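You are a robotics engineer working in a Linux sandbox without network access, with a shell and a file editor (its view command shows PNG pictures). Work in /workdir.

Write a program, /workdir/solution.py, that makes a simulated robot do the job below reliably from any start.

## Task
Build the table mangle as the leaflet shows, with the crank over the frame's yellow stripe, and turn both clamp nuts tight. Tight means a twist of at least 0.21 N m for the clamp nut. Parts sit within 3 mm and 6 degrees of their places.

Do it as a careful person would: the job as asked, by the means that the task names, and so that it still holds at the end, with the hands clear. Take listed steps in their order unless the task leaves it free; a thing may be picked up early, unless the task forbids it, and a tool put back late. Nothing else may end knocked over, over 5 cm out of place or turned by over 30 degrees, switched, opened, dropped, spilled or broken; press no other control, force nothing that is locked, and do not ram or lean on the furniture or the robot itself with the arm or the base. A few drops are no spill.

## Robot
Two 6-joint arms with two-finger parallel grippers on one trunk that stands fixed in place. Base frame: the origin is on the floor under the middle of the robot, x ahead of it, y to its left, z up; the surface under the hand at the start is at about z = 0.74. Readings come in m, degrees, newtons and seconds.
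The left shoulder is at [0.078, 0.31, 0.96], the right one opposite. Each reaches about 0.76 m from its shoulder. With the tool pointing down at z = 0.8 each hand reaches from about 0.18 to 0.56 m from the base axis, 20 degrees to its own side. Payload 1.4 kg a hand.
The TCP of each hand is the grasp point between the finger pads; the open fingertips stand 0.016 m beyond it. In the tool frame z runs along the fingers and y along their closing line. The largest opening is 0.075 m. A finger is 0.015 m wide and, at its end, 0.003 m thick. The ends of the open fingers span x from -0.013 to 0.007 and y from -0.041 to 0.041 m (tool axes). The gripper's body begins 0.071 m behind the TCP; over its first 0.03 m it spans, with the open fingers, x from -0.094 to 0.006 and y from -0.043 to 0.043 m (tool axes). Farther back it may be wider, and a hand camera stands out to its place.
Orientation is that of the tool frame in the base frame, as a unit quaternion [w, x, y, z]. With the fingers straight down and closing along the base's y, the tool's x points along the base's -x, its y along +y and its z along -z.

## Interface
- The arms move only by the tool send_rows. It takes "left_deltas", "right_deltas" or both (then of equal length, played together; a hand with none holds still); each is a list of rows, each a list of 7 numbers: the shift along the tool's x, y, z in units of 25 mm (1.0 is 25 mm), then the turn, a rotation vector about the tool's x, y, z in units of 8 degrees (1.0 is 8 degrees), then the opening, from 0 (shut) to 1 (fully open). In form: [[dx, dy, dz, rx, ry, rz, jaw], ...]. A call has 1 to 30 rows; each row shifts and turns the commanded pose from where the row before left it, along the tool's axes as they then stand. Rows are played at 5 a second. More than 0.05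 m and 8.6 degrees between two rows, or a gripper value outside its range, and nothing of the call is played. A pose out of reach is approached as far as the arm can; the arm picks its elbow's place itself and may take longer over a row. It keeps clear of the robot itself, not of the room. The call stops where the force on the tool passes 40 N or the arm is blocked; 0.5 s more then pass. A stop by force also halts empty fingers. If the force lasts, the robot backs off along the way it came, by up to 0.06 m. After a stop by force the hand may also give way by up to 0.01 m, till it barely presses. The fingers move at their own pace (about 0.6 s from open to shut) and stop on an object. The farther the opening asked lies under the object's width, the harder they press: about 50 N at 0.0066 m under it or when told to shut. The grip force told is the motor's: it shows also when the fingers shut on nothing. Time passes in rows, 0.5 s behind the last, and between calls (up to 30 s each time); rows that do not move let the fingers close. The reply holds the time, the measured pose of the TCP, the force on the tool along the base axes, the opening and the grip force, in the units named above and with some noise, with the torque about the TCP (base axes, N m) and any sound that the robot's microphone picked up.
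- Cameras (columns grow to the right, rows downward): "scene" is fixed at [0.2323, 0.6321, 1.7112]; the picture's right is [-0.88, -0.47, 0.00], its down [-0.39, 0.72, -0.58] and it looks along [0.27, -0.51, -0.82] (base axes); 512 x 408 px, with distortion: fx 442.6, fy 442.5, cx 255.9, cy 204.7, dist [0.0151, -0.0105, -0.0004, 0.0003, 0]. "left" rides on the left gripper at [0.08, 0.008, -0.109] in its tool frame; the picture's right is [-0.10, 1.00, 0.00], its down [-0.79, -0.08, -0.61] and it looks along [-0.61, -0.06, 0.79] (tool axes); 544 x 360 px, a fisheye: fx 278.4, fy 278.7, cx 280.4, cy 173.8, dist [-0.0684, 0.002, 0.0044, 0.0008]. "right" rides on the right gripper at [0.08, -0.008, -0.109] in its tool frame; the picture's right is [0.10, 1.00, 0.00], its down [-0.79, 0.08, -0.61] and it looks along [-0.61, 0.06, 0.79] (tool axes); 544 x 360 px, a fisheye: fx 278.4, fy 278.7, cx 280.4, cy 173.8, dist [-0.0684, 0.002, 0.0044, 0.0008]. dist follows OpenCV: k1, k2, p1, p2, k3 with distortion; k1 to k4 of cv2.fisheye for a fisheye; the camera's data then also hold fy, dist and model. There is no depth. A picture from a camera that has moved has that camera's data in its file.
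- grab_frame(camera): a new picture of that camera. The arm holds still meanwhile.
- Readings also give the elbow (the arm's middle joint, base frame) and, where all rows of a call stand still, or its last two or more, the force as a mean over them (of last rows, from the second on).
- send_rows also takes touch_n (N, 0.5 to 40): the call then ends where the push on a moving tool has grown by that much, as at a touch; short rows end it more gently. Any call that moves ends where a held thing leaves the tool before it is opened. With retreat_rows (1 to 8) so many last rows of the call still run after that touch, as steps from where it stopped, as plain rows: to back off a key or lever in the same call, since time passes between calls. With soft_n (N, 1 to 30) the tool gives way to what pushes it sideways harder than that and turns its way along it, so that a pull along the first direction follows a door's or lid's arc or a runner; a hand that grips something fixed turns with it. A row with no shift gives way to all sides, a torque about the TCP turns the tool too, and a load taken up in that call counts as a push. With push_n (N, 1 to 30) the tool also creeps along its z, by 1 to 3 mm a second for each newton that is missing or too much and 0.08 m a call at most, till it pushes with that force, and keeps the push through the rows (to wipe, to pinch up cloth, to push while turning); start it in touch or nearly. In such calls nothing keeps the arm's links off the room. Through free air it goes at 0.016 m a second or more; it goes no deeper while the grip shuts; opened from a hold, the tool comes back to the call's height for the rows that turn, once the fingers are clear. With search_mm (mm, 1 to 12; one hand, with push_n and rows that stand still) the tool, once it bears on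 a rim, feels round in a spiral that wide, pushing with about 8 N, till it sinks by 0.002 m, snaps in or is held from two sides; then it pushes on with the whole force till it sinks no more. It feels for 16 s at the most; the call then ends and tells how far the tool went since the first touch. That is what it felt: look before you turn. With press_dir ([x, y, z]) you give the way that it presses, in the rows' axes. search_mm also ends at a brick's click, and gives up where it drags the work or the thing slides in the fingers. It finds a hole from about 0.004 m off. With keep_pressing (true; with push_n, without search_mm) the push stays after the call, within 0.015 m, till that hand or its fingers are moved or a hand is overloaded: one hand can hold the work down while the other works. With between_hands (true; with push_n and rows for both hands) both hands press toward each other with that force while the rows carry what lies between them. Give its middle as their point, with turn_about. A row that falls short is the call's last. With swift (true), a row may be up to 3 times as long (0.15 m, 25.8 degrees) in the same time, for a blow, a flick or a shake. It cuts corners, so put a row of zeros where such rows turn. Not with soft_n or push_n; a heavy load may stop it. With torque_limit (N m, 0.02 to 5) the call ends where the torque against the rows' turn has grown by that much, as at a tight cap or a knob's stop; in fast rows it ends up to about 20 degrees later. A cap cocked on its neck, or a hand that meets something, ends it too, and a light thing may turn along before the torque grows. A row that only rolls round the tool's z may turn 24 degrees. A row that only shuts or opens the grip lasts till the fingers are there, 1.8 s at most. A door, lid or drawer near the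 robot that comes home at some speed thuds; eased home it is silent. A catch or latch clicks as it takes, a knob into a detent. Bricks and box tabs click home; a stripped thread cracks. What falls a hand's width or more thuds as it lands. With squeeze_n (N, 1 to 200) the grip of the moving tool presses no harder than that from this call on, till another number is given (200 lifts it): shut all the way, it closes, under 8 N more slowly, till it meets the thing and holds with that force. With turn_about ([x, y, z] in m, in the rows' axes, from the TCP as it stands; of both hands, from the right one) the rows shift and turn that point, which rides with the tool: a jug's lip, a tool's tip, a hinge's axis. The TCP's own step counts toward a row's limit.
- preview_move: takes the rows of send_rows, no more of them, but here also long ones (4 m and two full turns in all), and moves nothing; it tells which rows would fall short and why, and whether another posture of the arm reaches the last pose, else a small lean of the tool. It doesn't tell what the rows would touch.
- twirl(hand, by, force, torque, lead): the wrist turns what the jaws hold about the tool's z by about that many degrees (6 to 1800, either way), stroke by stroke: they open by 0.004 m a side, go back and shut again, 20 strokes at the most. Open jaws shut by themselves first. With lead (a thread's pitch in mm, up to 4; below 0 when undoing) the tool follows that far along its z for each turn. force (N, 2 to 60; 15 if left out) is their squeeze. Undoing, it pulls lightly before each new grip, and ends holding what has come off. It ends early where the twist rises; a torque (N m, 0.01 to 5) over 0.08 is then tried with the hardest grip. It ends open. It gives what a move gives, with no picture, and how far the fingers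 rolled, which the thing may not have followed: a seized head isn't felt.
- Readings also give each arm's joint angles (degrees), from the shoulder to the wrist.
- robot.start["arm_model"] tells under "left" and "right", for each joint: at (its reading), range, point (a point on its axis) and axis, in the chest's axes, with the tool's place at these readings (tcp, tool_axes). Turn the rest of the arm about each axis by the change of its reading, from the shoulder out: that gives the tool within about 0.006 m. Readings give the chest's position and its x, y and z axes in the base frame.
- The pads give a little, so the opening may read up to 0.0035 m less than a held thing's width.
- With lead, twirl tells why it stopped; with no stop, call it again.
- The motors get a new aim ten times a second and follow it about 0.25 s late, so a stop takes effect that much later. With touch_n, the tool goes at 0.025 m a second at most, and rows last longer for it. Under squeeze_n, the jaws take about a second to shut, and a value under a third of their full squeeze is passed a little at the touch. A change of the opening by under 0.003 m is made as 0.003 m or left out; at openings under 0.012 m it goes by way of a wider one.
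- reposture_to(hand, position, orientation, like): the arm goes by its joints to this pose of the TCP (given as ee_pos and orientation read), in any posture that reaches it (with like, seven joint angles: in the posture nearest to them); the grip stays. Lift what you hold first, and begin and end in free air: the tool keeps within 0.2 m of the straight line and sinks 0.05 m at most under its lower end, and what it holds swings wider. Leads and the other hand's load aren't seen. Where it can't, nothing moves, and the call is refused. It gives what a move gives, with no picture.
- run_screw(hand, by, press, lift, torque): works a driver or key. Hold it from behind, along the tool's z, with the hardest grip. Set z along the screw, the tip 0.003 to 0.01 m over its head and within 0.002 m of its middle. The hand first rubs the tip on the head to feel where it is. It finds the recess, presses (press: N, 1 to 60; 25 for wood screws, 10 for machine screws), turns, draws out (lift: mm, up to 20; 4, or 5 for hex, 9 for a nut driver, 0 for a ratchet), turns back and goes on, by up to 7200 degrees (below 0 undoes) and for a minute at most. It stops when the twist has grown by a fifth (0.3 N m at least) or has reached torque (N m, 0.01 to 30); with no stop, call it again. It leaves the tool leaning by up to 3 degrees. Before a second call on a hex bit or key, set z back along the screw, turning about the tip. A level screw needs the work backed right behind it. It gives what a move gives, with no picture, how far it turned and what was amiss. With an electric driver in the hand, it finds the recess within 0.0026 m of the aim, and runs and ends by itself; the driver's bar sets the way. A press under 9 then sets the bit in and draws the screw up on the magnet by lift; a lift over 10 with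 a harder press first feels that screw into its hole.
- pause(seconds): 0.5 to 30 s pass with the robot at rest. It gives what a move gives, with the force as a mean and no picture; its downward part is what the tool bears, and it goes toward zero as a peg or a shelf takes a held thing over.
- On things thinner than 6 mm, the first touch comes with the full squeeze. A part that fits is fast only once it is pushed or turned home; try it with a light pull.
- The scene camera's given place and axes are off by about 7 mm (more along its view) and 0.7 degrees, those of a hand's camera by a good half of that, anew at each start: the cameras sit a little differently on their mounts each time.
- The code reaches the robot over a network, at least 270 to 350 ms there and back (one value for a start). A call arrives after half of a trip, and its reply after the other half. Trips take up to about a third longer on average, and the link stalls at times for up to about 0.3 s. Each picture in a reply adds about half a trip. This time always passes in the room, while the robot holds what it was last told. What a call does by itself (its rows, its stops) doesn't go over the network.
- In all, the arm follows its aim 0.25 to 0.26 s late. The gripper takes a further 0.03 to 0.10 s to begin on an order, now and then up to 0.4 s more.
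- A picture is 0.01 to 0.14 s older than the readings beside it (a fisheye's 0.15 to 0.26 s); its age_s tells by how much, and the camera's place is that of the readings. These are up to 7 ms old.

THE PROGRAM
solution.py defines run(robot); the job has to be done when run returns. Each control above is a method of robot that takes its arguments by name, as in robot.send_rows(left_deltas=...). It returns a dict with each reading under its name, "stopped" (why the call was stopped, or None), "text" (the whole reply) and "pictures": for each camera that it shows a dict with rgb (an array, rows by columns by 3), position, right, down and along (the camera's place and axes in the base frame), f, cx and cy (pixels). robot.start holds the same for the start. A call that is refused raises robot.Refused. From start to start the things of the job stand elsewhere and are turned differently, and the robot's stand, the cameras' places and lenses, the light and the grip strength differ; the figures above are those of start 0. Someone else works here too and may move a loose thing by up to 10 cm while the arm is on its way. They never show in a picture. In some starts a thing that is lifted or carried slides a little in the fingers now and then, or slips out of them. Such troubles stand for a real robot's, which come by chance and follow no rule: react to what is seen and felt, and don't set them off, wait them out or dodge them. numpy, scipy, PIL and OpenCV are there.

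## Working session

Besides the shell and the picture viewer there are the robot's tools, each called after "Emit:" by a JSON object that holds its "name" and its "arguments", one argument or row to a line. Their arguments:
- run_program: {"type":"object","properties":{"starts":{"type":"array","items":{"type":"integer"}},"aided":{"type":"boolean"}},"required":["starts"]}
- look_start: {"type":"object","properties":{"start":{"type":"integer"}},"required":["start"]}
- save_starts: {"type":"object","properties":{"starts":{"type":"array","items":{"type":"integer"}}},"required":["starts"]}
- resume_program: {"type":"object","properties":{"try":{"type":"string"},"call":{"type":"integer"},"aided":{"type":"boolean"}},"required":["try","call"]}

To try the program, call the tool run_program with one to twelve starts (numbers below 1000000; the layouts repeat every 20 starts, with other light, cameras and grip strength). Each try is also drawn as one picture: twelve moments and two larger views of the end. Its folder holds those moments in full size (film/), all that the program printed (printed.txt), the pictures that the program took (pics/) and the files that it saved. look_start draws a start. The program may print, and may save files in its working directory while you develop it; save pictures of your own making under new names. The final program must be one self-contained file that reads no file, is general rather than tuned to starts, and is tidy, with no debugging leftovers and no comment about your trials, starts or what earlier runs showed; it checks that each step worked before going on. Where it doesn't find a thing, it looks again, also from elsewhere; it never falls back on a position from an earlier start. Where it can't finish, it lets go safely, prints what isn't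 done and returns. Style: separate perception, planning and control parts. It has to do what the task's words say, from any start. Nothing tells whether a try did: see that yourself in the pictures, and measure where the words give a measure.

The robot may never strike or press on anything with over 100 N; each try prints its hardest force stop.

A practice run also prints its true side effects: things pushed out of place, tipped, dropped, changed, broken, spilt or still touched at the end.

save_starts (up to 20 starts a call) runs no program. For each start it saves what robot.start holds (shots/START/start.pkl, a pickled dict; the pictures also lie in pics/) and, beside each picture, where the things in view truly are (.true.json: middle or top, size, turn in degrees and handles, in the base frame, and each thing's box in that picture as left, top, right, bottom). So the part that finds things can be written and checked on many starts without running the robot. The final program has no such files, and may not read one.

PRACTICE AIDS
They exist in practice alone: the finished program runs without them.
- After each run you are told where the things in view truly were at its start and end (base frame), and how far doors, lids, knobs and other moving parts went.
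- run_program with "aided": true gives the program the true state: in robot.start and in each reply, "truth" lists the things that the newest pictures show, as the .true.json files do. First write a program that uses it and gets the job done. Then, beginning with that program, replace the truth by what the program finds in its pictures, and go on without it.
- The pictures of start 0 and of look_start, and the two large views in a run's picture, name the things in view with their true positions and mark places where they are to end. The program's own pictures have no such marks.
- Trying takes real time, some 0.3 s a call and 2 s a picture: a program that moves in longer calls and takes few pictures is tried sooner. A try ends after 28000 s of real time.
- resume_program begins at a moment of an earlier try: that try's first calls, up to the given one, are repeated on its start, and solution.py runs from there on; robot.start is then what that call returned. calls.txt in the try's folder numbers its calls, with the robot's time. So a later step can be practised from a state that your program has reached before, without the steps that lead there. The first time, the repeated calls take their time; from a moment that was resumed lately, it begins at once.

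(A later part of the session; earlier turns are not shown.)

```bash
cd /workdir && cat src/h_planning.py
```

```text
# ======================================================================================
# Planning: free room and paths
# ======================================================================================

def separation(a, A, b, B, most):
    """A lower bound of the distance between two shapes at their poses, up to `most`."""
    T = inv(B) @ A
    middle = apply(T, a.middle)
    if np.linalg.norm(middle - np.clip(middle, b.low, b.high)) > a.radius + most:
        return most
    return min(b.distance(apply(T, a.probes), most), a.distance(apply(inv(T), b.probes), most))


def hand_bodies(side, H, opening):
    return [(shape, H) for shape in hand_shape(side, round(opening / MM))]


def arm_bodies(rig, q, opening):
    return hand_bodies(rig.side, rig.tool_at(q), opening) + [(FOREARM_SHAPE, links(rig.side, q)[2])]


class Room:
    """What is in the way: shapes at their poses, the table, and tall things of unknown shape."""

    def __init__(self, ground, obstacles):
        self.ground, self.obstacles = ground, list(obstacles)

    def plus(self, obstacles):
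        return Room(self.ground, self.obstacles + list(obstacles))

    def clearance(self, movers, most, need=-1.0):
        """The least distance from the movers to anything; the search ends below `need`."""
        for shape, T in movers:
            points = apply(T, shape.corners)
            most = min(most, points[:, 2].min() - TABLE + 3 * MM, self.ground.from_tall(points))
            if shape is not FOREARM_SHAPE:
                most = separation(shape, T, TRUNK_SHAPE, np.eye(4), most)
            for other, place in self.obstacles:
                if most < need:
                    return most
                most = separation(shape, T, other, place, max(most, 0)) if most > 0 else min(
                    most, separation(shape, T, other, place, 0))
        return most


FREE = 0.02
Path = collections.namedtuple("Path", "out across into spare")


def straight_out(rig, q, clearance, least):
    """The roomiest straight line from q into free air: its joint angles and their clearances."""
    H, best = rig.tool_at(q), (math.inf, None, None)
    behind, inward = unit((H[:3, 0] - H[:3, 2]) * [1, 1, 0]), unit((arm_base(rig.side) - H[:3, 3]) * [1, 1, 0])
    for direction in (UP, -H[:3, 2], behind, behind + UP, 0.3 * inward + UP, inward + UP, UP - 0.3 * inward,
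                      0.4 * UP + H[:3, 1], 0.4 * UP - H[:3, 1]):
        qs, spares = [q], [clearance(q, FREE + 2 * MM, -1)]
        while len(qs) < 26 and spares[-1] >= least:
            qs.append(rig.joints_for(shift(*0.008 * len(qs) * unit(direction)) @ H))
            cost = np.sum(1 / (np.maximum(spares, 0) + 3 * MM) ** 2)
            if joint_room(qs[-1]) < 2 or cost > best[0]:
                break
            spares.append(clearance(qs[-1], FREE + 2 * MM, least))
            if spares[-1] > FREE + MM:
                best = (cost, qs, spares)
                break
    return best[1:]


def winding_out(rig, q, clearance, least):
    """The same for a way that takes each step toward more room."""
    random, qs, spares = np.random.default_rng(0), [q], [clearance(q, FREE + 2 * MM, -1)]
    for _ in range(40):
        H, steps = rig.tool_at(qs[-1]), []
        for direction in unit(random.normal(size=(16, 3)) + 0.7 * UP):
            step = rig.joints_for(shift(*0.006 * direction) @ H @ pose(rot(0.015 * random.normal(size=3))))
            spare = clearance(step, FREE + 2 * MM, least) if joint_room(step) > 2 else -1
            if spare >= least:
                steps.append((spare + MM * direction[2] + 0.1 * MM * min(joint_room(step), 15), step, spare))
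        if steps:
            _, step, spare = max(steps, key=lambda way: way[0])
            qs.append(step)
            spares.append(spare)
            if spare > FREE + MM:
                return qs, spares
    return None, None


def way_out(rig, q, clearance):
    """Joint angles that lead from q into free air, and the least clearance on the way."""
    at_first = clearance(q, FREE + 2 * MM, -1)
    if at_first > FREE + MM:
        return [q], FREE
    for search in (straight_out, winding_out):
        qs, spares = search(rig, q, clearance, min(at_first - MM, 4 * MM))
        if qs:
            return qs, min(spares)
    return None, None


def way_across(rig, start, goal, clearance):
    """Joint angles that join two poses in free air, by way of raised poses where need be."""
    def length(a, b):
        return np.linalg.norm((a - b) * [8, 8, 8, 4, 4, 3]) * MM

    def passable(a, b):
        shares = np.linspace(0, 1, int(length(a, b) / 0.015) + 3)[1:-1]
        return all(clearance(a + share * (b - a), FREE, FREE - 2 * MM) >= FREE - 2 * MM
                   for share in shares[np.argsort(np.arange(len(shares)) % 5, kind="stable")])

    random, nodes, known = np.random.default_rng(0), [start, goal], {}
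    for batch in (0, 16, 30, 60, 100):
        for _ in range(batch):
            share = np.clip(random.uniform(-0.3, 1.3), 0, 1)
            T = forward(rig.side, start + share * (goal - start) + random.normal(size=6) * [5, 0, 0, 0, 4, 8] * batch / 30)
            inward = unit((arm_base(rig.side) - T[:3, 3]) * [1, 1, 0])
            lean = rot(np.cross(UP, inward) * random.uniform(0, 0.4) * random.integers(2))
            place = T[:3, 3] + inward * random.uniform(-0.02, 0.12) + UP * random.uniform(0, 1.08 - min(T[2, 3], 1.04))
            q = inverse(rig.side, pose(lean @ T[:3, :3], place))
            if joint_room(q) > 4 and clearance(q, 1.3 * FREE, 1.2 * FREE) >= 1.2 * FREE:
                nodes.append(q)
        cost = np.array([[length(a, b) ** 1.1 + 0.03 if known.get((i, j), True) else 0
                          for j, b in enumerate(nodes)] for i, a in enumerate(nodes)])
        for _ in range(6 * len(nodes)):
            before = dijkstra(cost, indices=0, return_predecessors=True)[1]
            if before[1] < 0:
                break
            way = [1]
            while way[0] != 0:
                way.insert(0, before[way[0]])
            for i, j in zip(way, way[1:]):
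                if (i, j) not in known:
                    known[i, j] = known[j, i] = passable(nodes[i], nodes[j])
                if not known[i, j]:
                    cost[i, j] = cost[j, i] = 0
                    break
            else:
                return [nodes[i] for i in way]
    return None


def plan_path(rig, room, goal, opening, load=None):
    """A way from where the arm is to the goal, or None. load: a shape and its pose in the hand."""
    def clearance(q, most, need):
        movers = arm_bodies(rig, q, opening)
        return room.clearance(movers + ([(load[0], movers[0][1] @ load[1])] if load else []), most, need)

    (out, _), (into, spare) = way_out(rig, rig.joints.q, clearance), way_out(rig, goal, clearance)
    across = out and into and way_across(rig, out[-1], into[-1], clearance)
    return across and Path(out[1:], across, into[-2::-1], spare)


def vantages(rig, shape, T, room):
    """Poses of the tool from which its camera sees much of a shape, the best first."""
    middle, points = apply(T, shape.middle), apply(T, shape.probes[::len(shape.probes) // 150 + 1])
    x, y, _ = middle - arm_base(rig.side)
    views = []
    for turn, tilt, distance in itertools.product((0, 35, -35, 70, -70), (-15, 5, 25, 45), (0.2, 0.27, 0.35, 0.45)):
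        R = tool_axes(math.degrees(math.atan2(y, x)) + turn, tilt)
        eye = middle - distance * R @ ry(-18) @ UP
        H = pose(R, eye - R @ rig.mount[:3, 3])
        q = rig.joints_for(H)
        if joint_room(q) > 8 and room.clearance(arm_bodies(rig, q, rig.opening), 0.04, 0.04) >= 0.04:
            nearness = cast([(other, shift(*-eye) @ place) for other, place in room.obstacles], unit(points - eye))[0]
            seen = np.mean(nearness * (np.linalg.norm(points - eye, axis=1) - 2 * MM) < 1)
            views.append((seen - abs(distance - 1.8 * shape.radius) - abs(turn) / 2000 - abs(tilt - 5) / 500, H))
    return [H for _, H in sorted(views, key=lambda view: -view[0])]


def stroke(rig, centre, tilt, room):
    """The longest clockwise turn of the tool round a nut, as a list of yaws."""
    def possible(yaw):
        qs = [rig.joints_for(hold_at(centre + rise * UP, tilt, yaw)) for rise in (0.01, 0, 0.03)]
        return (min(map(joint_room, qs)) > 7
                and room.clearance(arm_bodies(rig, qs[0], NUT.width + PLAY_TO_TAKE), 0.01, 0.008) >= 0.008)

    runs = itertools.groupby(np.arange(225, -225, -7.5), possible)
    return max((list(run) for reached, run in runs if reached), key=len, default=[])


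# ======================================================================================
# Planning: which hand takes a part how, and where it is set down on the way
# ======================================================================================

PLAY_TO_TAKE, PLAY_TO_LEAVE = 16 * MM, 5 * MM
HOVER = 45 * MM
PAN_EDGE, PAN_LEAN = 24.3 * MM, 27
Transfer = collections.namedtuple("Transfer", "cost rig hold take leave site")


def upright(kind, T):
    """The pose of a thing with a roller's turn about its axis left out."""
    if kind.spin != 0:
        return T
    across = unit(np.cross(UP, T[:3, 0]))
    return pose(np.c_[T[:3, 0], across, np.cross(T[:3, 0], across)], T[:3, 3])


@functools.cache
def variants(kind):
    """Turns that leave a part the same, each with a cost."""
    flips = range(0, 360, 15) if kind.spin == 2 else (0, 180) if kind.reversible else (0,)
    leans = (0, 12, -12, 25, -25) if kind.spin == 0 else (0,)
    return [(abs(lean) / 15, pose(rz(flip) @ rx(lean))) for flip in flips for lean in leans]


def hold_at(point, tilt, yaw=0.0):
    """The tool's pose with its fingertips at the height of the point and their pads over it."""
    pads = (5.5 * math.cos(math.radians(tilt)) + 7 * math.sin(math.radians(tilt))) * MM
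    return pose(tool_axes(yaw, tilt), point + pads * UP) @ shift(MM, 0, -10 * MM)


@functools.cache
def holds(kind):
    """The tool's poses on a part, each with a cost."""
    return [(0.4 * rank, pose(rz(flip)) @ hold_at(np.array([slide * MM, 0, kind.tip + depth * MM]), tilt))
            for rank, (tilt, slide, depth) in enumerate(kind.styles)
            for flip in ((0,) if kind.reversible else (0, 180))]


def strain(rig, poses):
    """A cost that grows as the poses come near the limits of the arm."""
    spare = math.inf
    for H in poses:
        spare = min(spare, joint_room(rig.joints_for(H)))
        if spare < 7:
            return math.inf
    return (22 / spare) ** 2


class Site:
    """A pose of a part at which a hand comes down on it, or with it, from a height.

    needs: the clearances of fingers and camera; tried: the arms and holds that have gone wrong before."""

    def __init__(self, kind, T, room, rise=HOVER, play=PLAY_TO_TAKE, needs=(3 * MM, 1.5 * MM), tried=()):
        self.kind, self.T, self.room = kind, T, room
        self.rise, self.play, self.needs = rise, play, needs
        self.tried, self.known = tried, {}

    def best(self, rig, hold):
        """The cost and the tool's pose of the best way for this arm with that hold."""
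        if (rig, hold) not in self.known:
            cost, H = self.search(rig, holds(self.kind)[hold][1])
            self.known[rig, hold] = cost + 2 * self.tried.count((rig, hold)), H
        return self.known[rig, hold]

    def search(self, rig, hold):
        best, ways = (math.inf, None), []
        if np.linalg.norm(self.T[:3, 3] - arm_base(rig.side)) > 0.8:
            return best
        for cost, turn in variants(self.kind):
            H = upright(self.kind, self.T) @ turn @ hold
            cost += strain(rig, [shift(z=self.rise) @ H, H])
            if cost < math.inf:
                ways.append((cost + (rig.joints_for(H)[5] / 120) ** 2, H))
        for cost, H in sorted(ways, key=lambda way: way[0]):
            if cost < best[0]:
                best = min(best, (cost + self.tightness(rig, H), H), key=lambda way: way[0])
        return best

    def tightness(self, rig, H):
        """A cost that grows as the hand, its camera or the forearm come near something."""
        hands, cameras = zip(*(hand_bodies(rig.side, shift(z=height) @ H, self.kind.width + self.play)
                               for height in np.linspace(0, self.rise, int(self.rise / 0.025) + 2)))
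        forearm, cost = [(FOREARM_SHAPE, links(rig.side, rig.joints_for(H))[2])], 0
        for movers, need in zip((hands, cameras, forearm), (*self.needs, 8 * MM)):
            spare = self.room.clearance(movers, need + 6 * MM, need) - need
            if spare < 0:
                return math.inf
            cost += 3 * (1 - spare / (6 * MM)) ** 2
        return cost

    def rigs(self, rigs):
        return [rig for rig in rigs if any(self.best(rig, k)[1] is not None for k in range(len(holds(self.kind))))]


def seat_site(kind, frame, seat, room, tried=()):
    """The pan goes in near edge first, which keeps the camera beside the posts."""
    T, rise = frame @ seat, kind.entry - seat[2, 3] + 8 * MM
    if kind is PAN:
        near = -np.sign(frame[0, 1])
        T = T @ shift(y=near * PAN_EDGE) @ pose(rx(-near * PAN_LEAN)) @ shift(y=-near * PAN_EDGE)
    need = {BOARD: -8 * MM, PAN: -3 * MM}.get(kind, -1.5 * MM)
    return Site(kind, T, room, rise, PLAY_TO_LEAVE, (need, 4 * MM), tried)


def direct(rigs, source, target):
    """The best single transfer between two sites, or None."""
    best = None
    for (k, (cost, _)), rig in itertools.product(enumerate(holds(source.kind)), rigs):
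        first, second = sorted((source, target), key=lambda site: -len(site.known))
        if cost + first.best(rig, k)[0] < (best.cost if best else math.inf):
            cost += first.best(rig, k)[0] + second.best(rig, k)[0]
            if cost < (best.cost if best else math.inf):
                best = Transfer(cost, rig, k, source.best(rig, k)[1], target.best(rig, k)[1], target)
    return best


def free_spots(kind, room, keep_off=()):
    """Poses in which a part could lie on the table, clear of everything."""
    spare = room.ground.spare(room.obstacles + list(keep_off))
    places = np.mgrid[0.2:0.66:0.025, -0.65:0.66:0.025].reshape(2, -1).T
    yaws = (0,) if kind.spin == 2 else range(0, 180 if kind.reversible else 360, 45 if kind.small else 15)
    outline = kind.shape.probes[::max(1, len(kind.shape.probes) // 120)]
    spots = []
    for yaw in yaws:
        for roll in ((78, -78) if kind is CRANK_ROLLER else (0,)):
            points = places[:, None] + (outline @ (rz(yaw) @ rx(roll)).T)[:, :2]
            free = room.ground.lookup(spare, points).min(1) > (0.022 if kind.small else 0.018)
            spots += [pose(rz(yaw), (*place, TABLE + kind.level)) for place in places[free] if roll >= 0]
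    return spots


def ranked(spots, givers, takers, near):
    """Spots in the order in which both sets of arms are likely to reach them with ease."""
    def stretch(T, rigs):
        return min(abs(np.linalg.norm((T[:3, 3] - arm_base(rig.side))[:2]) - 0.34) for rig in rigs)

    random = np.random.default_rng(0)
    return sorted(spots, key=lambda T: stretch(T, givers) ** 2 + stretch(T, takers) ** 2
                  + 0.01 * np.linalg.norm(T[:3, 3] - near) + 0.002 * random.random())


def way_down(rig, kind, hold, room, near):
    """A transfer that leaves a part, held like this, on the table; or None."""
    ways = []
    for T in ranked(free_spots(kind, room), [rig], [rig], near)[:300]:
        site = Site(kind, T, room, play=PLAY_TO_LEAVE, needs=(-2 * MM, 0.0))
        cost, H = site.best(rig, hold)
        ways += [] if H is None else [Transfer(cost, rig, hold, None, H, site)]
        if len(ways) >= 5:
            break
    return min(ways, key=lambda way: way.cost, default=None)


def by_way_of(rigs, source, targets, room, spots, patience=150):
    """The best two transfers by way of one of the spots, or None."""
    givers, takers = source.rigs(rigs), [rig for target in targets for rig in target.rigs(rigs)]
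    ways = []
    if givers and takers:
        for T in ranked(spots, givers, takers, source.T[:3, 3])[:patience]:
            spot = Site(source.kind, T, room)
            first = direct(givers, source, spot)
            ways += [[first, last] for last in (first and direct(takers, spot, t) for t in targets) if last]
            if len(ways) >= 8:
                break
    return min(ways, key=lambda way: way[0].cost + way[1].cost, default=None)


def plan_route(rigs, source, targets, later=None, keep_off=()):
    """Transfers that bring a part to one of the targets, or None.

    With `later`, the room as it will be by then, the last one starts from a spot off `keep_off`."""
    kind, room = source.kind, source.room
    ways = [] if later else [[way] for way in (direct(rigs, source, target) for target in targets) if way]
    best = min(ways, key=lambda way: way[0].cost, default=None)
    if best and best[0].cost < 12:
        return best
    later = later or room
    spots = free_spots(kind, later, keep_off)
    way = by_way_of(rigs, source, targets, later, spots)
    if way and (not best or way[0].cost + way[1].cost + 5 < best[0].cost):
        return way
    if best or not source.rigs(rigs):
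        return best
    takers = [rig for target in targets for rig in target.rigs(rigs)]
    for T in ranked(free_spots(kind, room), source.rigs(rigs), takers or rigs, source.T[:3, 3])[:40]:
        first = direct(rigs, source, Site(kind, T, room))
        way = first and by_way_of(rigs, first.site, targets, later, spots, patience=25)
        if way:
            return [first, *way]
    return None


# ======================================================================================
# Planning: sliding the frame to where both arms reach all of it
# ======================================================================================

Pull = collections.namedtuple("Pull", "grips poses")
FRAME_RIM = FRAME.shape.probes[FRAME.shape.probes[:, 2] < 6 * MM][::3]
CRANK_ROOM = Shape([box((133, 185), (-60, 60), (15, 140), "bulk")], spacing=8)
WING_PLAY = 42 * MM


def slide(start, end):
    distance, angle = gap(start, end)
    return [blend(start, end, share) for share in np.linspace(0, 1, int(distance / 0.02 + angle / 6) + 2)]


def awkwardness(F):
    """How hard the seats are to reach with the frame there; under 4 all are easy."""
    x, y = F[:2, 3]
    return ((x - 0.41) / 0.022) ** 2 + (y / 0.04) ** 2 + (wrap(heading(F) - 90, 180) / 9) ** 2


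def effort(start, end):
    distance, angle = gap(start, end)
    return 1 + 8 * distance + angle / 40


def hauling_cost(rig, G, poses, room):
    """The strain on an arm that keeps the grip G on the frame through the poses."""
    cost = strain(rig, [shift(z=HOVER) @ F @ G for F in (poses[0], poses[-1])] + [F @ G for F in poses])
    if cost < math.inf:
        beyond = shift(*0.025 * unit((poses[-1] @ G - poses[0] @ G)[:3, 3])) @ poses[-1]
        movers = [body for F in (*poses[::2], beyond) for body in hand_bodies(rig.side, F @ G, WING_PLAY)]
        if room.clearance(movers, 0.011, 0.01) >= 0.01:
            return cost
    return math.inf


def wing_grip(rig, end, side, poses, room):
    """The best grip on a wing that this arm can keep through the poses, or None."""
    ways = []
    for tilt in (45, 35, 55):
        G = hold_at(np.array([end * 110, side * 58, 62]) * MM, tilt, -90 * side)
        ways.append((hauling_cost(rig, G, poses, room) + abs(tilt - 45) / 20, G))
    cost, G = min(ways, key=lambda way: way[0])
    return G if cost < math.inf else None


def two_handed(rigs, poses, room):
    """A pull with a hand on each of the near wings, or None."""
    left_end, near = np.sign(poses[-1][1, 0]), -np.sign(poses[-1][0, 1])
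    grips = {rig: wing_grip(rig, SIDES[rig.side] * left_end, near, poses, room) for rig in rigs}
    return None if any(G is None for G in grips.values()) else Pull(grips, poses)


def pivots(rigs, start, room, fits):
    """The pulls by which one hand on a wing turns the frame about its far foot."""
    for rig, (end, side), angle in itertools.product(rigs, QUARTERS, (45, -45, 28, -28, 14, -14)):
        foot = shift(*-0.145 * unit(np.array([110 * end, 70 * side])))
        poses = [start @ foot @ pose(rz(a)) @ inv(foot) for a in np.linspace(0, angle, 8)]
        G = wing_grip(rig, end, side, poses, room) if fits(poses) else None
        if G is not None:
            yield Pull({rig: G}, poses)


def plan_pulls(rigs, F, room):
    """Pulls that bring the frame to the best free place: some by one hand, and a last one by both."""
    spare = room.ground.spare(room.obstacles)
    clear = Ground.distances(~Ground.footprint(room.obstacles))

    def fits(poses):
        spares = [Ground.lookup(spare, apply(T, FRAME_RIM)).min() for T in poses]
        return min(spares[1:]) >= min(spares[0], 0.012)

    def drawback(T):
        crowded = max(0, 0.03 - Ground.lookup(clear, apply(T, np.vstack([FRAME_RIM, CRANK_ROOM.probes]))).min())
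        return awkwardness(T) + (crowded / 0.018) ** 2

    def prospects(start):
        return sorted(((cost + effort(start, T), T) for cost, T in goals), key=lambda goal: goal[0])

    goals = [pose(rz(square + turn), (x, y, TABLE)) for square in (90, -90) for turn in (0, 7, -7, 14, -14)
             for x in np.arange(0.425, 0.6, 0.01) for y in np.arange(-0.15, 0.151, 0.015)]
    goals = sorted(((drawback(T), T) for T in goals if Ground.lookup(spare, apply(T, FRAME_RIM)).min() >= 0.012),
                   key=lambda goal: goal[0])[:300]
    least, plan, beam = drawback(F), [], [(0, F, [])]
    for _ in range(6 if goals else 0):
        branches = []
        for spent, start, pulls in beam:
            open_goals = (goal for goal in prospects(start) if spent + goal[0] < least and fits(slide(start, goal[1])))
            for cost, goal in itertools.islice(open_goals, 6):
                pull = spent + cost < least and two_handed(rigs, slide(start, goal), room)
                if pull:
                    least, plan = spent + cost, pulls + [pull]
            if spent + prospects(start)[0][0] < least - 2:
                for pull in pivots(rigs, start, room, fits):
                    end = pull.poses[-1]
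                    branches.append((spent + effort(start, end), end, pulls + [pull]))
        for spent, end, pulls in branches:
            if spent + drawback(end) < least:
                least, plan = spent + drawback(end), pulls
        beam = []
        for branch in sorted(branches, key=lambda branch: 0.5 * branch[0] + prospects(branch[1])[0][0]):
            if len(beam) < 10 and all(effort(branch[1], other[1]) > 1.25 for other in beam):
                beam.append(branch)
    return plan
```

```bash
cd /workdir && cat src/d_shapes.py src/c_solids.py src/i_control.py
```

```text
BOTH = (1, -1)
QUARTERS = tuple(itertools.product(BOTH, BOTH))


@functools.lru_cache(64)
def hand_shape(side, opening):
    """The gripper with its camera, in the tool's frame, at an opening in millimetres."""
    cuts = [(14.3, (5.7, -5.8), (0.3, 3.2)), (-7.4, (3.3, -22), (0.2, 8.5)),
            (-50, (6.2, -68), (4.6, 22.9)), (-70, (6.2, -94), (4.6, 25))]
    half, mirror, solids = opening / 2, SIDES[side], []
    for sign in BOTH:
        rings = [[(x, sign * (half + y), z) for x in xs for y in ys] for z, xs, ys in cuts]
        solids += [Solid(a + b, paint) for a, b, paint in zip(rings, rings[1:], ("finger", "finger", "bulk"))]
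    camera = np.array(list(itertools.product((-11, 11), (-11, 11), (-20, 4)))) @ ry(-37.5).T
    solids += [box((-20, 6.2), (mirror * (half - 34.8), mirror * (half + 5)), (-72, -65.1), "finger"),
               box((-90, 0), (-47, 47), (-98, -71), "bulk"),
               rod(2, (-200, -98), 33, "bulk", (-44, 0), sides=8)]
    strut = box((-20, 80), (3 * mirror, 13 * mirror), (-120, -110), "bulk")
    return Shape(solids), Shape([Solid(camera + (80, 8 * mirror, -109), "bulk"), strut])


UPPER_ARM_SHAPE = Shape([box((-20, 60), (-40, 40), (0, 300), "bulk")], spacing=8)
FOREARM_SHAPE = Shape([box((-20, 300), (-38, 38), (240, 360), "bulk")], spacing=8)
TRUNK_SHAPE = Shape([box((-100, 166), (-500, 500), (600, 860), "bulk"),
                     *(box((0, 118), (side * 242, side * 358), (860, 1010), "bulk") for side in BOTH)], spacing=8)
UNSEEN = Shape([box((380, 800), (-700, 700), (740, 932), "bulk")], spacing=20)


def frame_shape():
    """The origin is on the table under the middle of the frame, and x points to the stripe."""
    solids = [box((-133.8, 133.8), (-74.2, 74.2), (4.6, 11.6), "green"),
              box((119.3, 133.6), (-68.7, 68.7), (11.6, 11.8), "yellow")]
    for end in BOTH:
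        cheek = (end * 103.2, end * 116.7)
        solids += [box(cheek, (-29.6, 29.6), (11.6, 68), "green"),
                   rod(2, (167.8, 192), 2.8, "steel", (end * 110, end * 22), sides=12),
                   box((-98.8, 98.8), (end * 27.4, end * 30.4), (11.6, 17.3), "green"),
                   box((end * 96.5, end * 98.8), (-27.4, 27.4), (11.6, 17.3), "green")]
        for side in BOTH:
            post = [(12.9, 68), (29.6, 68), (29.6, 167.8), (14.5, 167.8), (12.9, 161)]
            wing = [(29.6, 45.8), (77.2, 77.4), (77.2, 81.6), (29.6, 81.6)]
            solids += [plate(cheek, [(side * y, z) for y, z in outline], "green") for outline in (post, wing)]
            solids.append(rod(2, (81.6, 93.5), 2.3, "steel", (end * 110, side * 56.5), sides=12))
    return Shape(solids)


def roller_shape(paint, *extras):
    solids = [rod(0, (-93.6, 93.6), 20.1, paint, sides=24), *extras]
    for end in BOTH:
        solids += [rod(0, (end * 93.6, end * 102.2), (14.5, 12.6), "steel"),
                   rod(0, (end * 102.2, end * 119.8), 11.7, "brass")]
    return Shape(solids)


def block_shape():
    """The flanges lie on either side in y."""
    body = [(x * end, y, z) for end in BOTH for y in (-7.5, 7.5) for x, z in ((11.7, 0), (12.5, 1.8), (12.5, 17))]
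    solids = [Solid(body, "white"), rod(2, (17, 25.3, 27), (3.3, 3.3, 2), "white", sides=12)]
    flange = [(12.8, 3.6), (12.8, 17), (7.5, 17), (7.5, 7), (9.3, 3.6)]
    return Shape(solids + [plate((-17.2, 17.2), [(side * y, z) for y, z in flange], "white") for side in BOTH])


SHORT_STYLES = ((15, 0, 0), (30, 0, 0), (0, 0, 0), (45, 0, 0), (-15, 0, 0))
LONG_STYLES = ((0, 3, 0), (10, 0, 0), (8, 18, 0), (20, 0, 0), (15, 32, 0), (30, 0, 0), (45, 0, 0), (45, -20, 0))


class Kind:
    """A sort of thing and how it is handled. The fingers close along its y.

    spin: the axis about which its turn doesn't matter; reversible: it may go in end for end;
    seats: where it belongs in the frame (mm); entry: the height at which it would catch;
    ends: how far from its middle it has to fit; width, tip: its width between the fingers and the
    height of their tips; styles: the tool's tilts and shifts along x and z, the best first;
    level: the height of its origin over what it lies on; perches: how high that may be, give or take;
    paint, mark: its main paint, and the one that tells best whether and which way it is there.
    """

    def __init__(self, name, shape, spin=None, reversible=True, seats=(), seat_turn=0, entry=0, ends=0,
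                 width=0, tip=0, styles=SHORT_STYLES, squeeze=30, weight=0.0, level=0, perches=((0, 0.3),),
                 paint=None, mark=None):
        self.name, self.shape, self.spin, self.reversible = name, shape, spin, reversible
        self.seats = [pose(rz(seat_turn), np.array(seat) * MM) for seat in seats]
        self.entry, self.ends, self.width, self.tip = entry * MM, ends * MM, width * MM, tip * MM
        self.styles, self.squeeze, self.weight = styles, squeeze, weight
        self.level = level * MM
        self.paint = PAINT.get(paint, shape.paints[0])
        self.mark = PAINT.get(mark, self.paint)
        self.small = shape.radius < 0.04
        self.perches = ((0, 0.3), (8, 4)) if self.small else perches


FRAME = Kind("frame", frame_shape(), reversible=False, perches=((0, 0.03),), mark="yellow")
PAN = Kind("drip pan",
           Shape([Solid([(a * x, b * y, z) for a, b in QUARTERS for x, y, z in ((92, 24.3, 0), (94, 26.3, 19.6))], "tin"),
                  box((-94.2, 94.2), (-26.5, 26.5), (19.7, 20), "zinc")]),
           seats=[(0, 0, 12)], entry=17.5, ends=94, width=52, tip=9,
           styles=((0, -15, 0), (6, -8, 0), (-8, -11, 0), (15, 0, 0), (30, 0, 0), (45, 0, 0), (45, -30, 0)),
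           squeeze=20, weight=1.0, paint="zinc")
CRANK_ROLLER = Kind("crank roller",
                    roller_shape("cream", rod(0, (119.8, 132.7), 4.3, "steel", sides=12),
                                 box((132.7, 139), (-7, 7), (-55, 5), "steel"),
                                 rod(0, (139, 182.5), 8.8, "handle", (0, -50.4), sides=12)),
                    spin=0, reversible=False, seats=[(0, 0, 80)], entry=180, ends=110, width=40, tip=-12,
                    styles=LONG_STYLES, squeeze=50, weight=3.0, level=20, perches=((4, 3),), mark="handle")
PRESSURE_ROLLER = Kind("pressure roller", roller_shape("grey"), spin=0, seats=[(0, 0, 120)], entry=180,
                       ends=110, width=40, tip=-12, styles=LONG_STYLES, squeeze=50, weight=3.0, level=20, perches=((4, 3),))
BLOCK = Kind("bearing block", block_shape(), seats=[(110, 0, 132), (-110, 0, 132)], seat_turn=90,
             entry=168, ends=15, width=26, tip=9)
SPRING = Kind("rubber spring", Shape([rod(2, (0, 17), 9, "red"), hole(4.5, 17)]), spin=2,
              seats=[(110, 0, 150), (-110, 0, 150)], entry=159, width=18, tip=6, squeeze=8)
BOARD = Kind("feed board",
             Shape([box((-122, 122), (-22, 22), (0.2, 8.8), "pine"), *(hole(3.8, 8.8, (end * 110, 0)) for end in BOTH)]),
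             seats=[(0, 56.5, 82), (0, -56.5, 82)], entry=93.5, ends=110, width=44, tip=2,
             styles=[(tilt, slide, depth) for depth in (-4, 0)
                     for tilt, slide in ((20, 0), (10, 0), (30, 0), (30, -20), (45, 0), (0, 0), (45, -30))],
             squeeze=45, weight=0.5, perches=((14, 0.7), (4, 5)), mark="hole")
BAR = Kind("top bar",
           Shape([box((-125, 125), (-30, 30), (0, 7), "green"), box((-60, 60), (-6.8, 6.8), (7, 27.5), "green"),
                  *(hole(3.1, 7, (end * 110, end * 22)) for end in BOTH)]),
           seats=[(0, 0, 168)], entry=192, ends=110, width=14, tip=11,
           styles=LONG_STYLES, squeeze=50, weight=2.0, perches=((10, 6),))
NUT = Kind("clamp nut",
           Shape([rod(2, (0, 0.8, 14.1, 14.9), (13.1, 13.9, 13.9, 13.1), "black", sides=24),
                  rod(2, (14.8, 15), 4.8, "brass"), hole(2.9, 15)]),
           spin=2, seats=[(110, 22, 181.5), (-110, -22, 181.5)], entry=192, width=28.5, tip=3.5)
NUT_HOME, NUT_PITCH = 175 * MM, 1 * MM
ROLLER_REST = Kind("roller rest",
                   Shape([box((-82, 82), (-63, 63), (0, 6), "brown"),
                          *(box((a * 60, a * 76), (b * y, b * (y + 6)), (6, 28), "brown")
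                            for a, b in QUARTERS for y in (8, 56))]))
RACK = Kind("ribbed board",
            Shape([box((-90, 90), (-115, 115), (0, 6), "brown"),
                   *(box((end * 66, end * 74), (-115, 115), (6, 14), "brown") for end in BOTH)]))
STEPS = (PAN, CRANK_ROLLER, PRESSURE_ROLLER, BLOCK, SPRING, BOARD, BAR, NUT)


# ======================================================================================
# Shapes: every thing is a union of convex solids
# ======================================================================================

PAINTS = {
    "table": (214, 172, 116), "green": (42, 108, 64), "yellow": (232, 196, 44),
    "steel": (150, 145, 140), "brass": (170, 112, 30), "cream": (232, 220, 184),
    "grey": (108, 110, 112), "zinc": (104, 106, 104), "pine": (224, 176, 112),
    "white": (226, 218, 200), "red": (170, 30, 26), "black": (46, 44, 44),
    "brown": (140, 92, 54), "handle": (168, 84, 44), "hole": (40, 32, 22),
    "tin": (170, 152, 112), "finger": (48, 46, 44), "bulk": (48, 46, 44),
}
PAINT = {name: i for i, name in enumerate(PAINTS)}


class Solid:
    """The convex hull of some points (mm). The edges of "bulk" are too rough to be looked for."""

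    def __init__(self, points, paint):
        self.points = np.asarray(points, float) * MM
        self.paint = PAINT[paint]
        hull = ConvexHull(self.points)
        planes = hull.equations
        first = np.unique(np.round(planes * [1, 1, 1, 10], 4) + 0.0, axis=0, return_index=True)[1]
        self.planes = planes[first]
        self.edges = []
        for face, (corners, others) in enumerate(zip(hull.simplices, hull.neighbors)):
            for k, other in enumerate(others):
                if other > face and planes[face, :3] @ planes[other, :3] < 0.9995:
                    ends = self.points[np.delete(corners, k)]
                    self.edges.append((*ends, planes[face, :3], planes[other, :3]))


def box(xs, ys, zs, paint):
    return Solid(list(itertools.product(xs, ys, zs)), paint)


def plate(xs, outline, paint):
    """A convex outline in y and z, drawn out along x."""
    return Solid([(x, y, z) for x in xs for y, z in outline], paint)


def rod(axis, ends, radii, paint, at=(0, 0), sides=16):
    """A round body along the axis (0, 1 or 2), whose other two coordinates are `at`."""
    turns = np.arange(sides) * 2 * np.pi / sides
    ring = (1 + (np.pi / sides) ** 2 / 6) * np.c_[np.cos(turns), np.sin(turns)]
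    return Solid([np.insert(p, axis, end) for end, radius in zip(ends, np.ones(len(ends)) * radii)
                  for p in radius * ring + at], paint)


def hole(radius, height, at=(0, 0)):
    return rod(2, (height - 0.1, height + 0.1), radius, "hole", at)


class Shape:
    """Solids in one frame, with points sampled along their edges."""

    def __init__(self, solids, spacing=1.5):
        self.solids = solids
        self.planes = np.vstack([s.planes for s in solids])
        self.starts = np.cumsum([0] + [len(s.planes) for s in solids[:-1]])
        self.paints = np.array([s.paint for s in solids])
        self.corners = np.vstack([s.points for s in solids])
        self.low, self.high = self.corners.min(0), self.corners.max(0)
        self.middle, self.radius = (self.low + self.high) / 2, np.linalg.norm(self.high - self.low) / 2
        rows = []
        for solid in solids:
            for a, b, left, right in solid.edges:
                length = np.linalg.norm(b - a)
                if length > 0.5 * MM:
                    count = int(np.ceil(length / (spacing * MM)))
                    along = a + (np.arange(count)[:, None] + 0.5) / count * (b - a)
                    rows.append(np.c_[along, np.tile([*(b - a) / count, *left, *right, solid.paint],
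                                                     (count, 1))])
        self.points, self.steps, self.left, self.right, paint = np.split(np.vstack(rows), [3, 6, 9, 12], 1)
        self.sharp = paint[:, 0] != PAINT["bulk"]
        self.rounded = np.sum(self.left * self.right, 1) > 0.82
        probes = np.vstack([self.corners, self.points])
        self.probes = probes[np.unique(np.round(probes / (4 * MM)), axis=0, return_index=True)[1]]

    def distance(self, points, most):
        """A lower bound of the distance to the nearest of the points, up to `most`."""
        near = points[np.all((points > self.low - most) & (points < self.high + most), 1)]
        beyond = self.planes[:, :3] @ near.T + self.planes[:, 3:]
        return np.maximum.reduceat(beyond, self.starts).min(initial=most)

    def cast(self, eye, rays):
        """Inverse depth (0 for a miss), paint and face normal that rays from the eye meet."""
        room = -(self.planes[:, :3] @ eye + self.planes[:, 3])
        room[np.abs(room) < 1e-7] = 1e-7
        nearness = (self.planes[:, :3] / room[:, None]).astype("f4") @ rays.T.astype("f4")
        best = np.zeros(len(rays), "f4")
        paint, face = np.zeros(len(rays), int), np.zeros(len(rays), int)
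        for solid, start in zip(self.solids, self.starts):
            span = np.arange(start, start + len(solid.planes))
            front, back = span[room[span] < 0], span[room[span] > 0]
            if len(front):
                enter = nearness[front].min(0)
                hit = np.flatnonzero((enter > best) & (enter > nearness[back].max(0)))
                best[hit], paint[hit] = enter[hit], solid.paint
                face[hit] = front[nearness[np.ix_(front, hit)].argmin(0)]
        return best, paint, self.planes[face, :3]


# ======================================================================================
# Control: soft joints with friction, driven through rows
# ======================================================================================

STIFFNESS = np.array([75, 75, 75, 9.5, 9.5, 9.5])
DEAD_BAND = np.array([0.35, 0.55, 0.55, 0.4, 0.4, 0.4])
DITHER = DEAD_BAND * [1, 1, -1, 1, -1, 1]
FULL_OPENING = 0.075


class Setback(Exception):
    """Something didn't go as planned; the step is tried again from what is known now."""


class Arm(Rig):
    """An arm with the joint angles that it was last ordered to, and what it holds."""

    def __init__(self, belief, side, reading):
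        super().__init__(belief, side, reading)
        self.order, self.jaw = self.joints.q.copy(), self.opening
        self.held = self.hold = None

    def order_for(self, q, force=(0, 0, 0), bearing=1.0):
        """The order under which the arm stands at q, bears its load and exerts the force."""
        H = forward(self.side, q)
        torque = joint_twists(self.side, q, H[:3, 3])[:3].T @ force
        if self.held:
            middle = (H @ self.held.T)[:3, 3]
            torque += joint_twists(self.side, q, middle)[2] * self.held.kind.weight * bearing
        return q + np.degrees(torque / STIFFNESS)

    def holds(self):
        return abs(self.opening - self.held.kind.width) < 6 * MM

    def aim(self, H):
        q = self.joints_for(H)
        if joint_room(q) < 0.5:
            raise Setback("a pose is out of reach")
        return q

    def line(self, H, step, start=None):
        """Joint angles along the straight line to a pose."""
        start = self.hand.pose() if start is None else start
        distance, angle = gap(start, H)
        shares = np.linspace(0, 1, int((distance + 4 * MM * angle) / step) + 2)[1:]
        return [self.aim(blend(start, H, share)) for share in shares]

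    def rows(self, orders):
        poses = [forward(self.side, q) for q in (self.order, *orders)]
        steps = [inv(a) @ b for a, b in zip(poses, poses[1:])]
        return [[*map(float, np.r_[T[:3, 3] / 0.025, np.degrees(rotvec(T[:3, :3])) / 8,
                                   np.clip(self.jaw / FULL_OPENING, 0, 1)])] for T in steps]

    def in_steps(self, orders):
        """The orders, with more between those that lie too far apart for one row."""
        fine = []
        for a, b in zip([self.order, *orders], orders):
            distance, angle = gap(forward(self.side, a), forward(self.side, b))
            fine += list(np.linspace(a, b, int(max(distance / 0.044, angle / 7.8)) + 2)[1:])
        return fine


def paced(side, path):
    """Joint angles, one for each row, that start and end a path gently."""
    fine = np.vstack([np.linspace(a, b, 12, endpoint=False) for a, b in zip(path, path[1:])] + [path[-1]])
    poses = [forward(side, q) for q in fine]
    rows = np.cumsum([0] + [max(*np.divide(gap(a, b), (0.03, 5.5)), 1e-6) for a, b in zip(poses, poses[1:])])
    time = np.linspace(0, 1, int(rows[-1]) + 3)[1:]
    along = rows[-1] * (time - 0.35 * np.sin(2 * np.pi * time) / (2 * np.pi))
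    return list(np.array([np.interp(along, rows, angles) for angles in fine.T]).T)


def dithered(orders, size=1.5):
    """A fine tremble keeps the joints from sticking."""
    return [q + DITHER * a * (-1) ** n for n, (q, a) in enumerate(zip(orders, np.ones(len(orders)) * size))]


def fading(q, rows=14, size=2.6):
    return dithered([q] * rows, np.linspace(size, 0.8, rows)) + [q]


class Drive:
    """Sends orders to the arms and keeps their readings."""

    def __init__(self, robot, arms):
        self.robot, self.arms, self.reply = robot, arms, robot.start

    def play(self, orders, **options):
        """Plays lists of orders of equal length, one for each moving arm. Returns why it stopped."""
        if len(orders) == 1:
            orders = {arm: arm.in_steps(qs) for arm, qs in orders.items()}
        for first in range(0, len(next(iter(orders.values()))), 30):
            batch = {arm: qs[first:first + 30] for arm, qs in orders.items()}
            rows = {arm.side + "_deltas": arm.rows(qs) for arm, qs in batch.items()}
            try:
                self.reply = self.robot.send_rows(**rows, **options)
            except self.robot.Refused as refusal:
                raise Setback(f"a move was refused: {refusal}") from refusal
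            for arm in self.arms:
                arm.read(self.reply)
            stopped = self.reply["stopped"] or ("out of reach" in self.reply["text"] and "out of reach")
            for arm, qs in batch.items():
                arm.order = arm.joints.q.copy() if stopped else qs[-1]
            if stopped:
                return stopped
        return None

    def bear(self, arm, orders):
        """Plays orders that nothing should stop."""
        stopped = self.play({arm: orders})
        if stopped:
            raise Setback(f"the {arm.side} arm was stopped: {stopped}")

    def move(self, arm, qs, settle=False):
        """Moves through free air. Where the arm comes to rest also shows what its order truly is."""
        orders = [arm.order_for(q) for q in qs]
        self.bear(arm, orders + (fading(orders[-1]) if settle else []))
        lead = arm.order - arm.order_for(arm.joints.q)
        arm.order = arm.order - (0.75 * lead if settle else lead - np.clip(lead, -1.5 * DEAD_BAND, 1.5 * DEAD_BAND))

    def follow(self, arm, path, settle=False):
        """Goes along a path, and steadies the arm before a narrow end of it."""
        qs = dithered(path.out, 1.0) + paced(arm.side, path.across)
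        if path.spare < 0.012:
            self.move(arm, qs, settle=True)
            qs = []
        self.move(arm, qs + dithered(path.into, 1.0), settle)

    def align(self, arm, H, points, tolerance, tries=4):
        """Brings the tool to H, till these points of it lie within the tolerance of their places.

        Returns whether it had to move."""
        for moves in range(tries):
            miss = (apply(arm.hand.pose(), points) - apply(H, points)) * [1, 1, 0.4]
            if np.linalg.norm(miss, axis=1).max() < tolerance * (1 + 0.15 * moves):
                return moves > 0
            self.move(arm, arm.line(H, 0.008), settle=True)
        return True

    def twist(self, arm):
        """The torque with which the hand turns clockwise, seen from above."""
        return self.reply[arm.side + "_wrist_torque"][2]

    def set_jaws(self, openings, **options):
        for arm, opening in openings.items():
            arm.jaw = opening
        self.play({arm: [arm.order] * 3 for arm in openings}, **options)

    def relax(self, *arms):
        """Takes the strain off arms that grip something which stands by itself."""
        self.play({arm: list(np.linspace(arm.order, arm.order_for(arm.joints.q, bearing=0), 6)[1:]) for arm in arms})
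```

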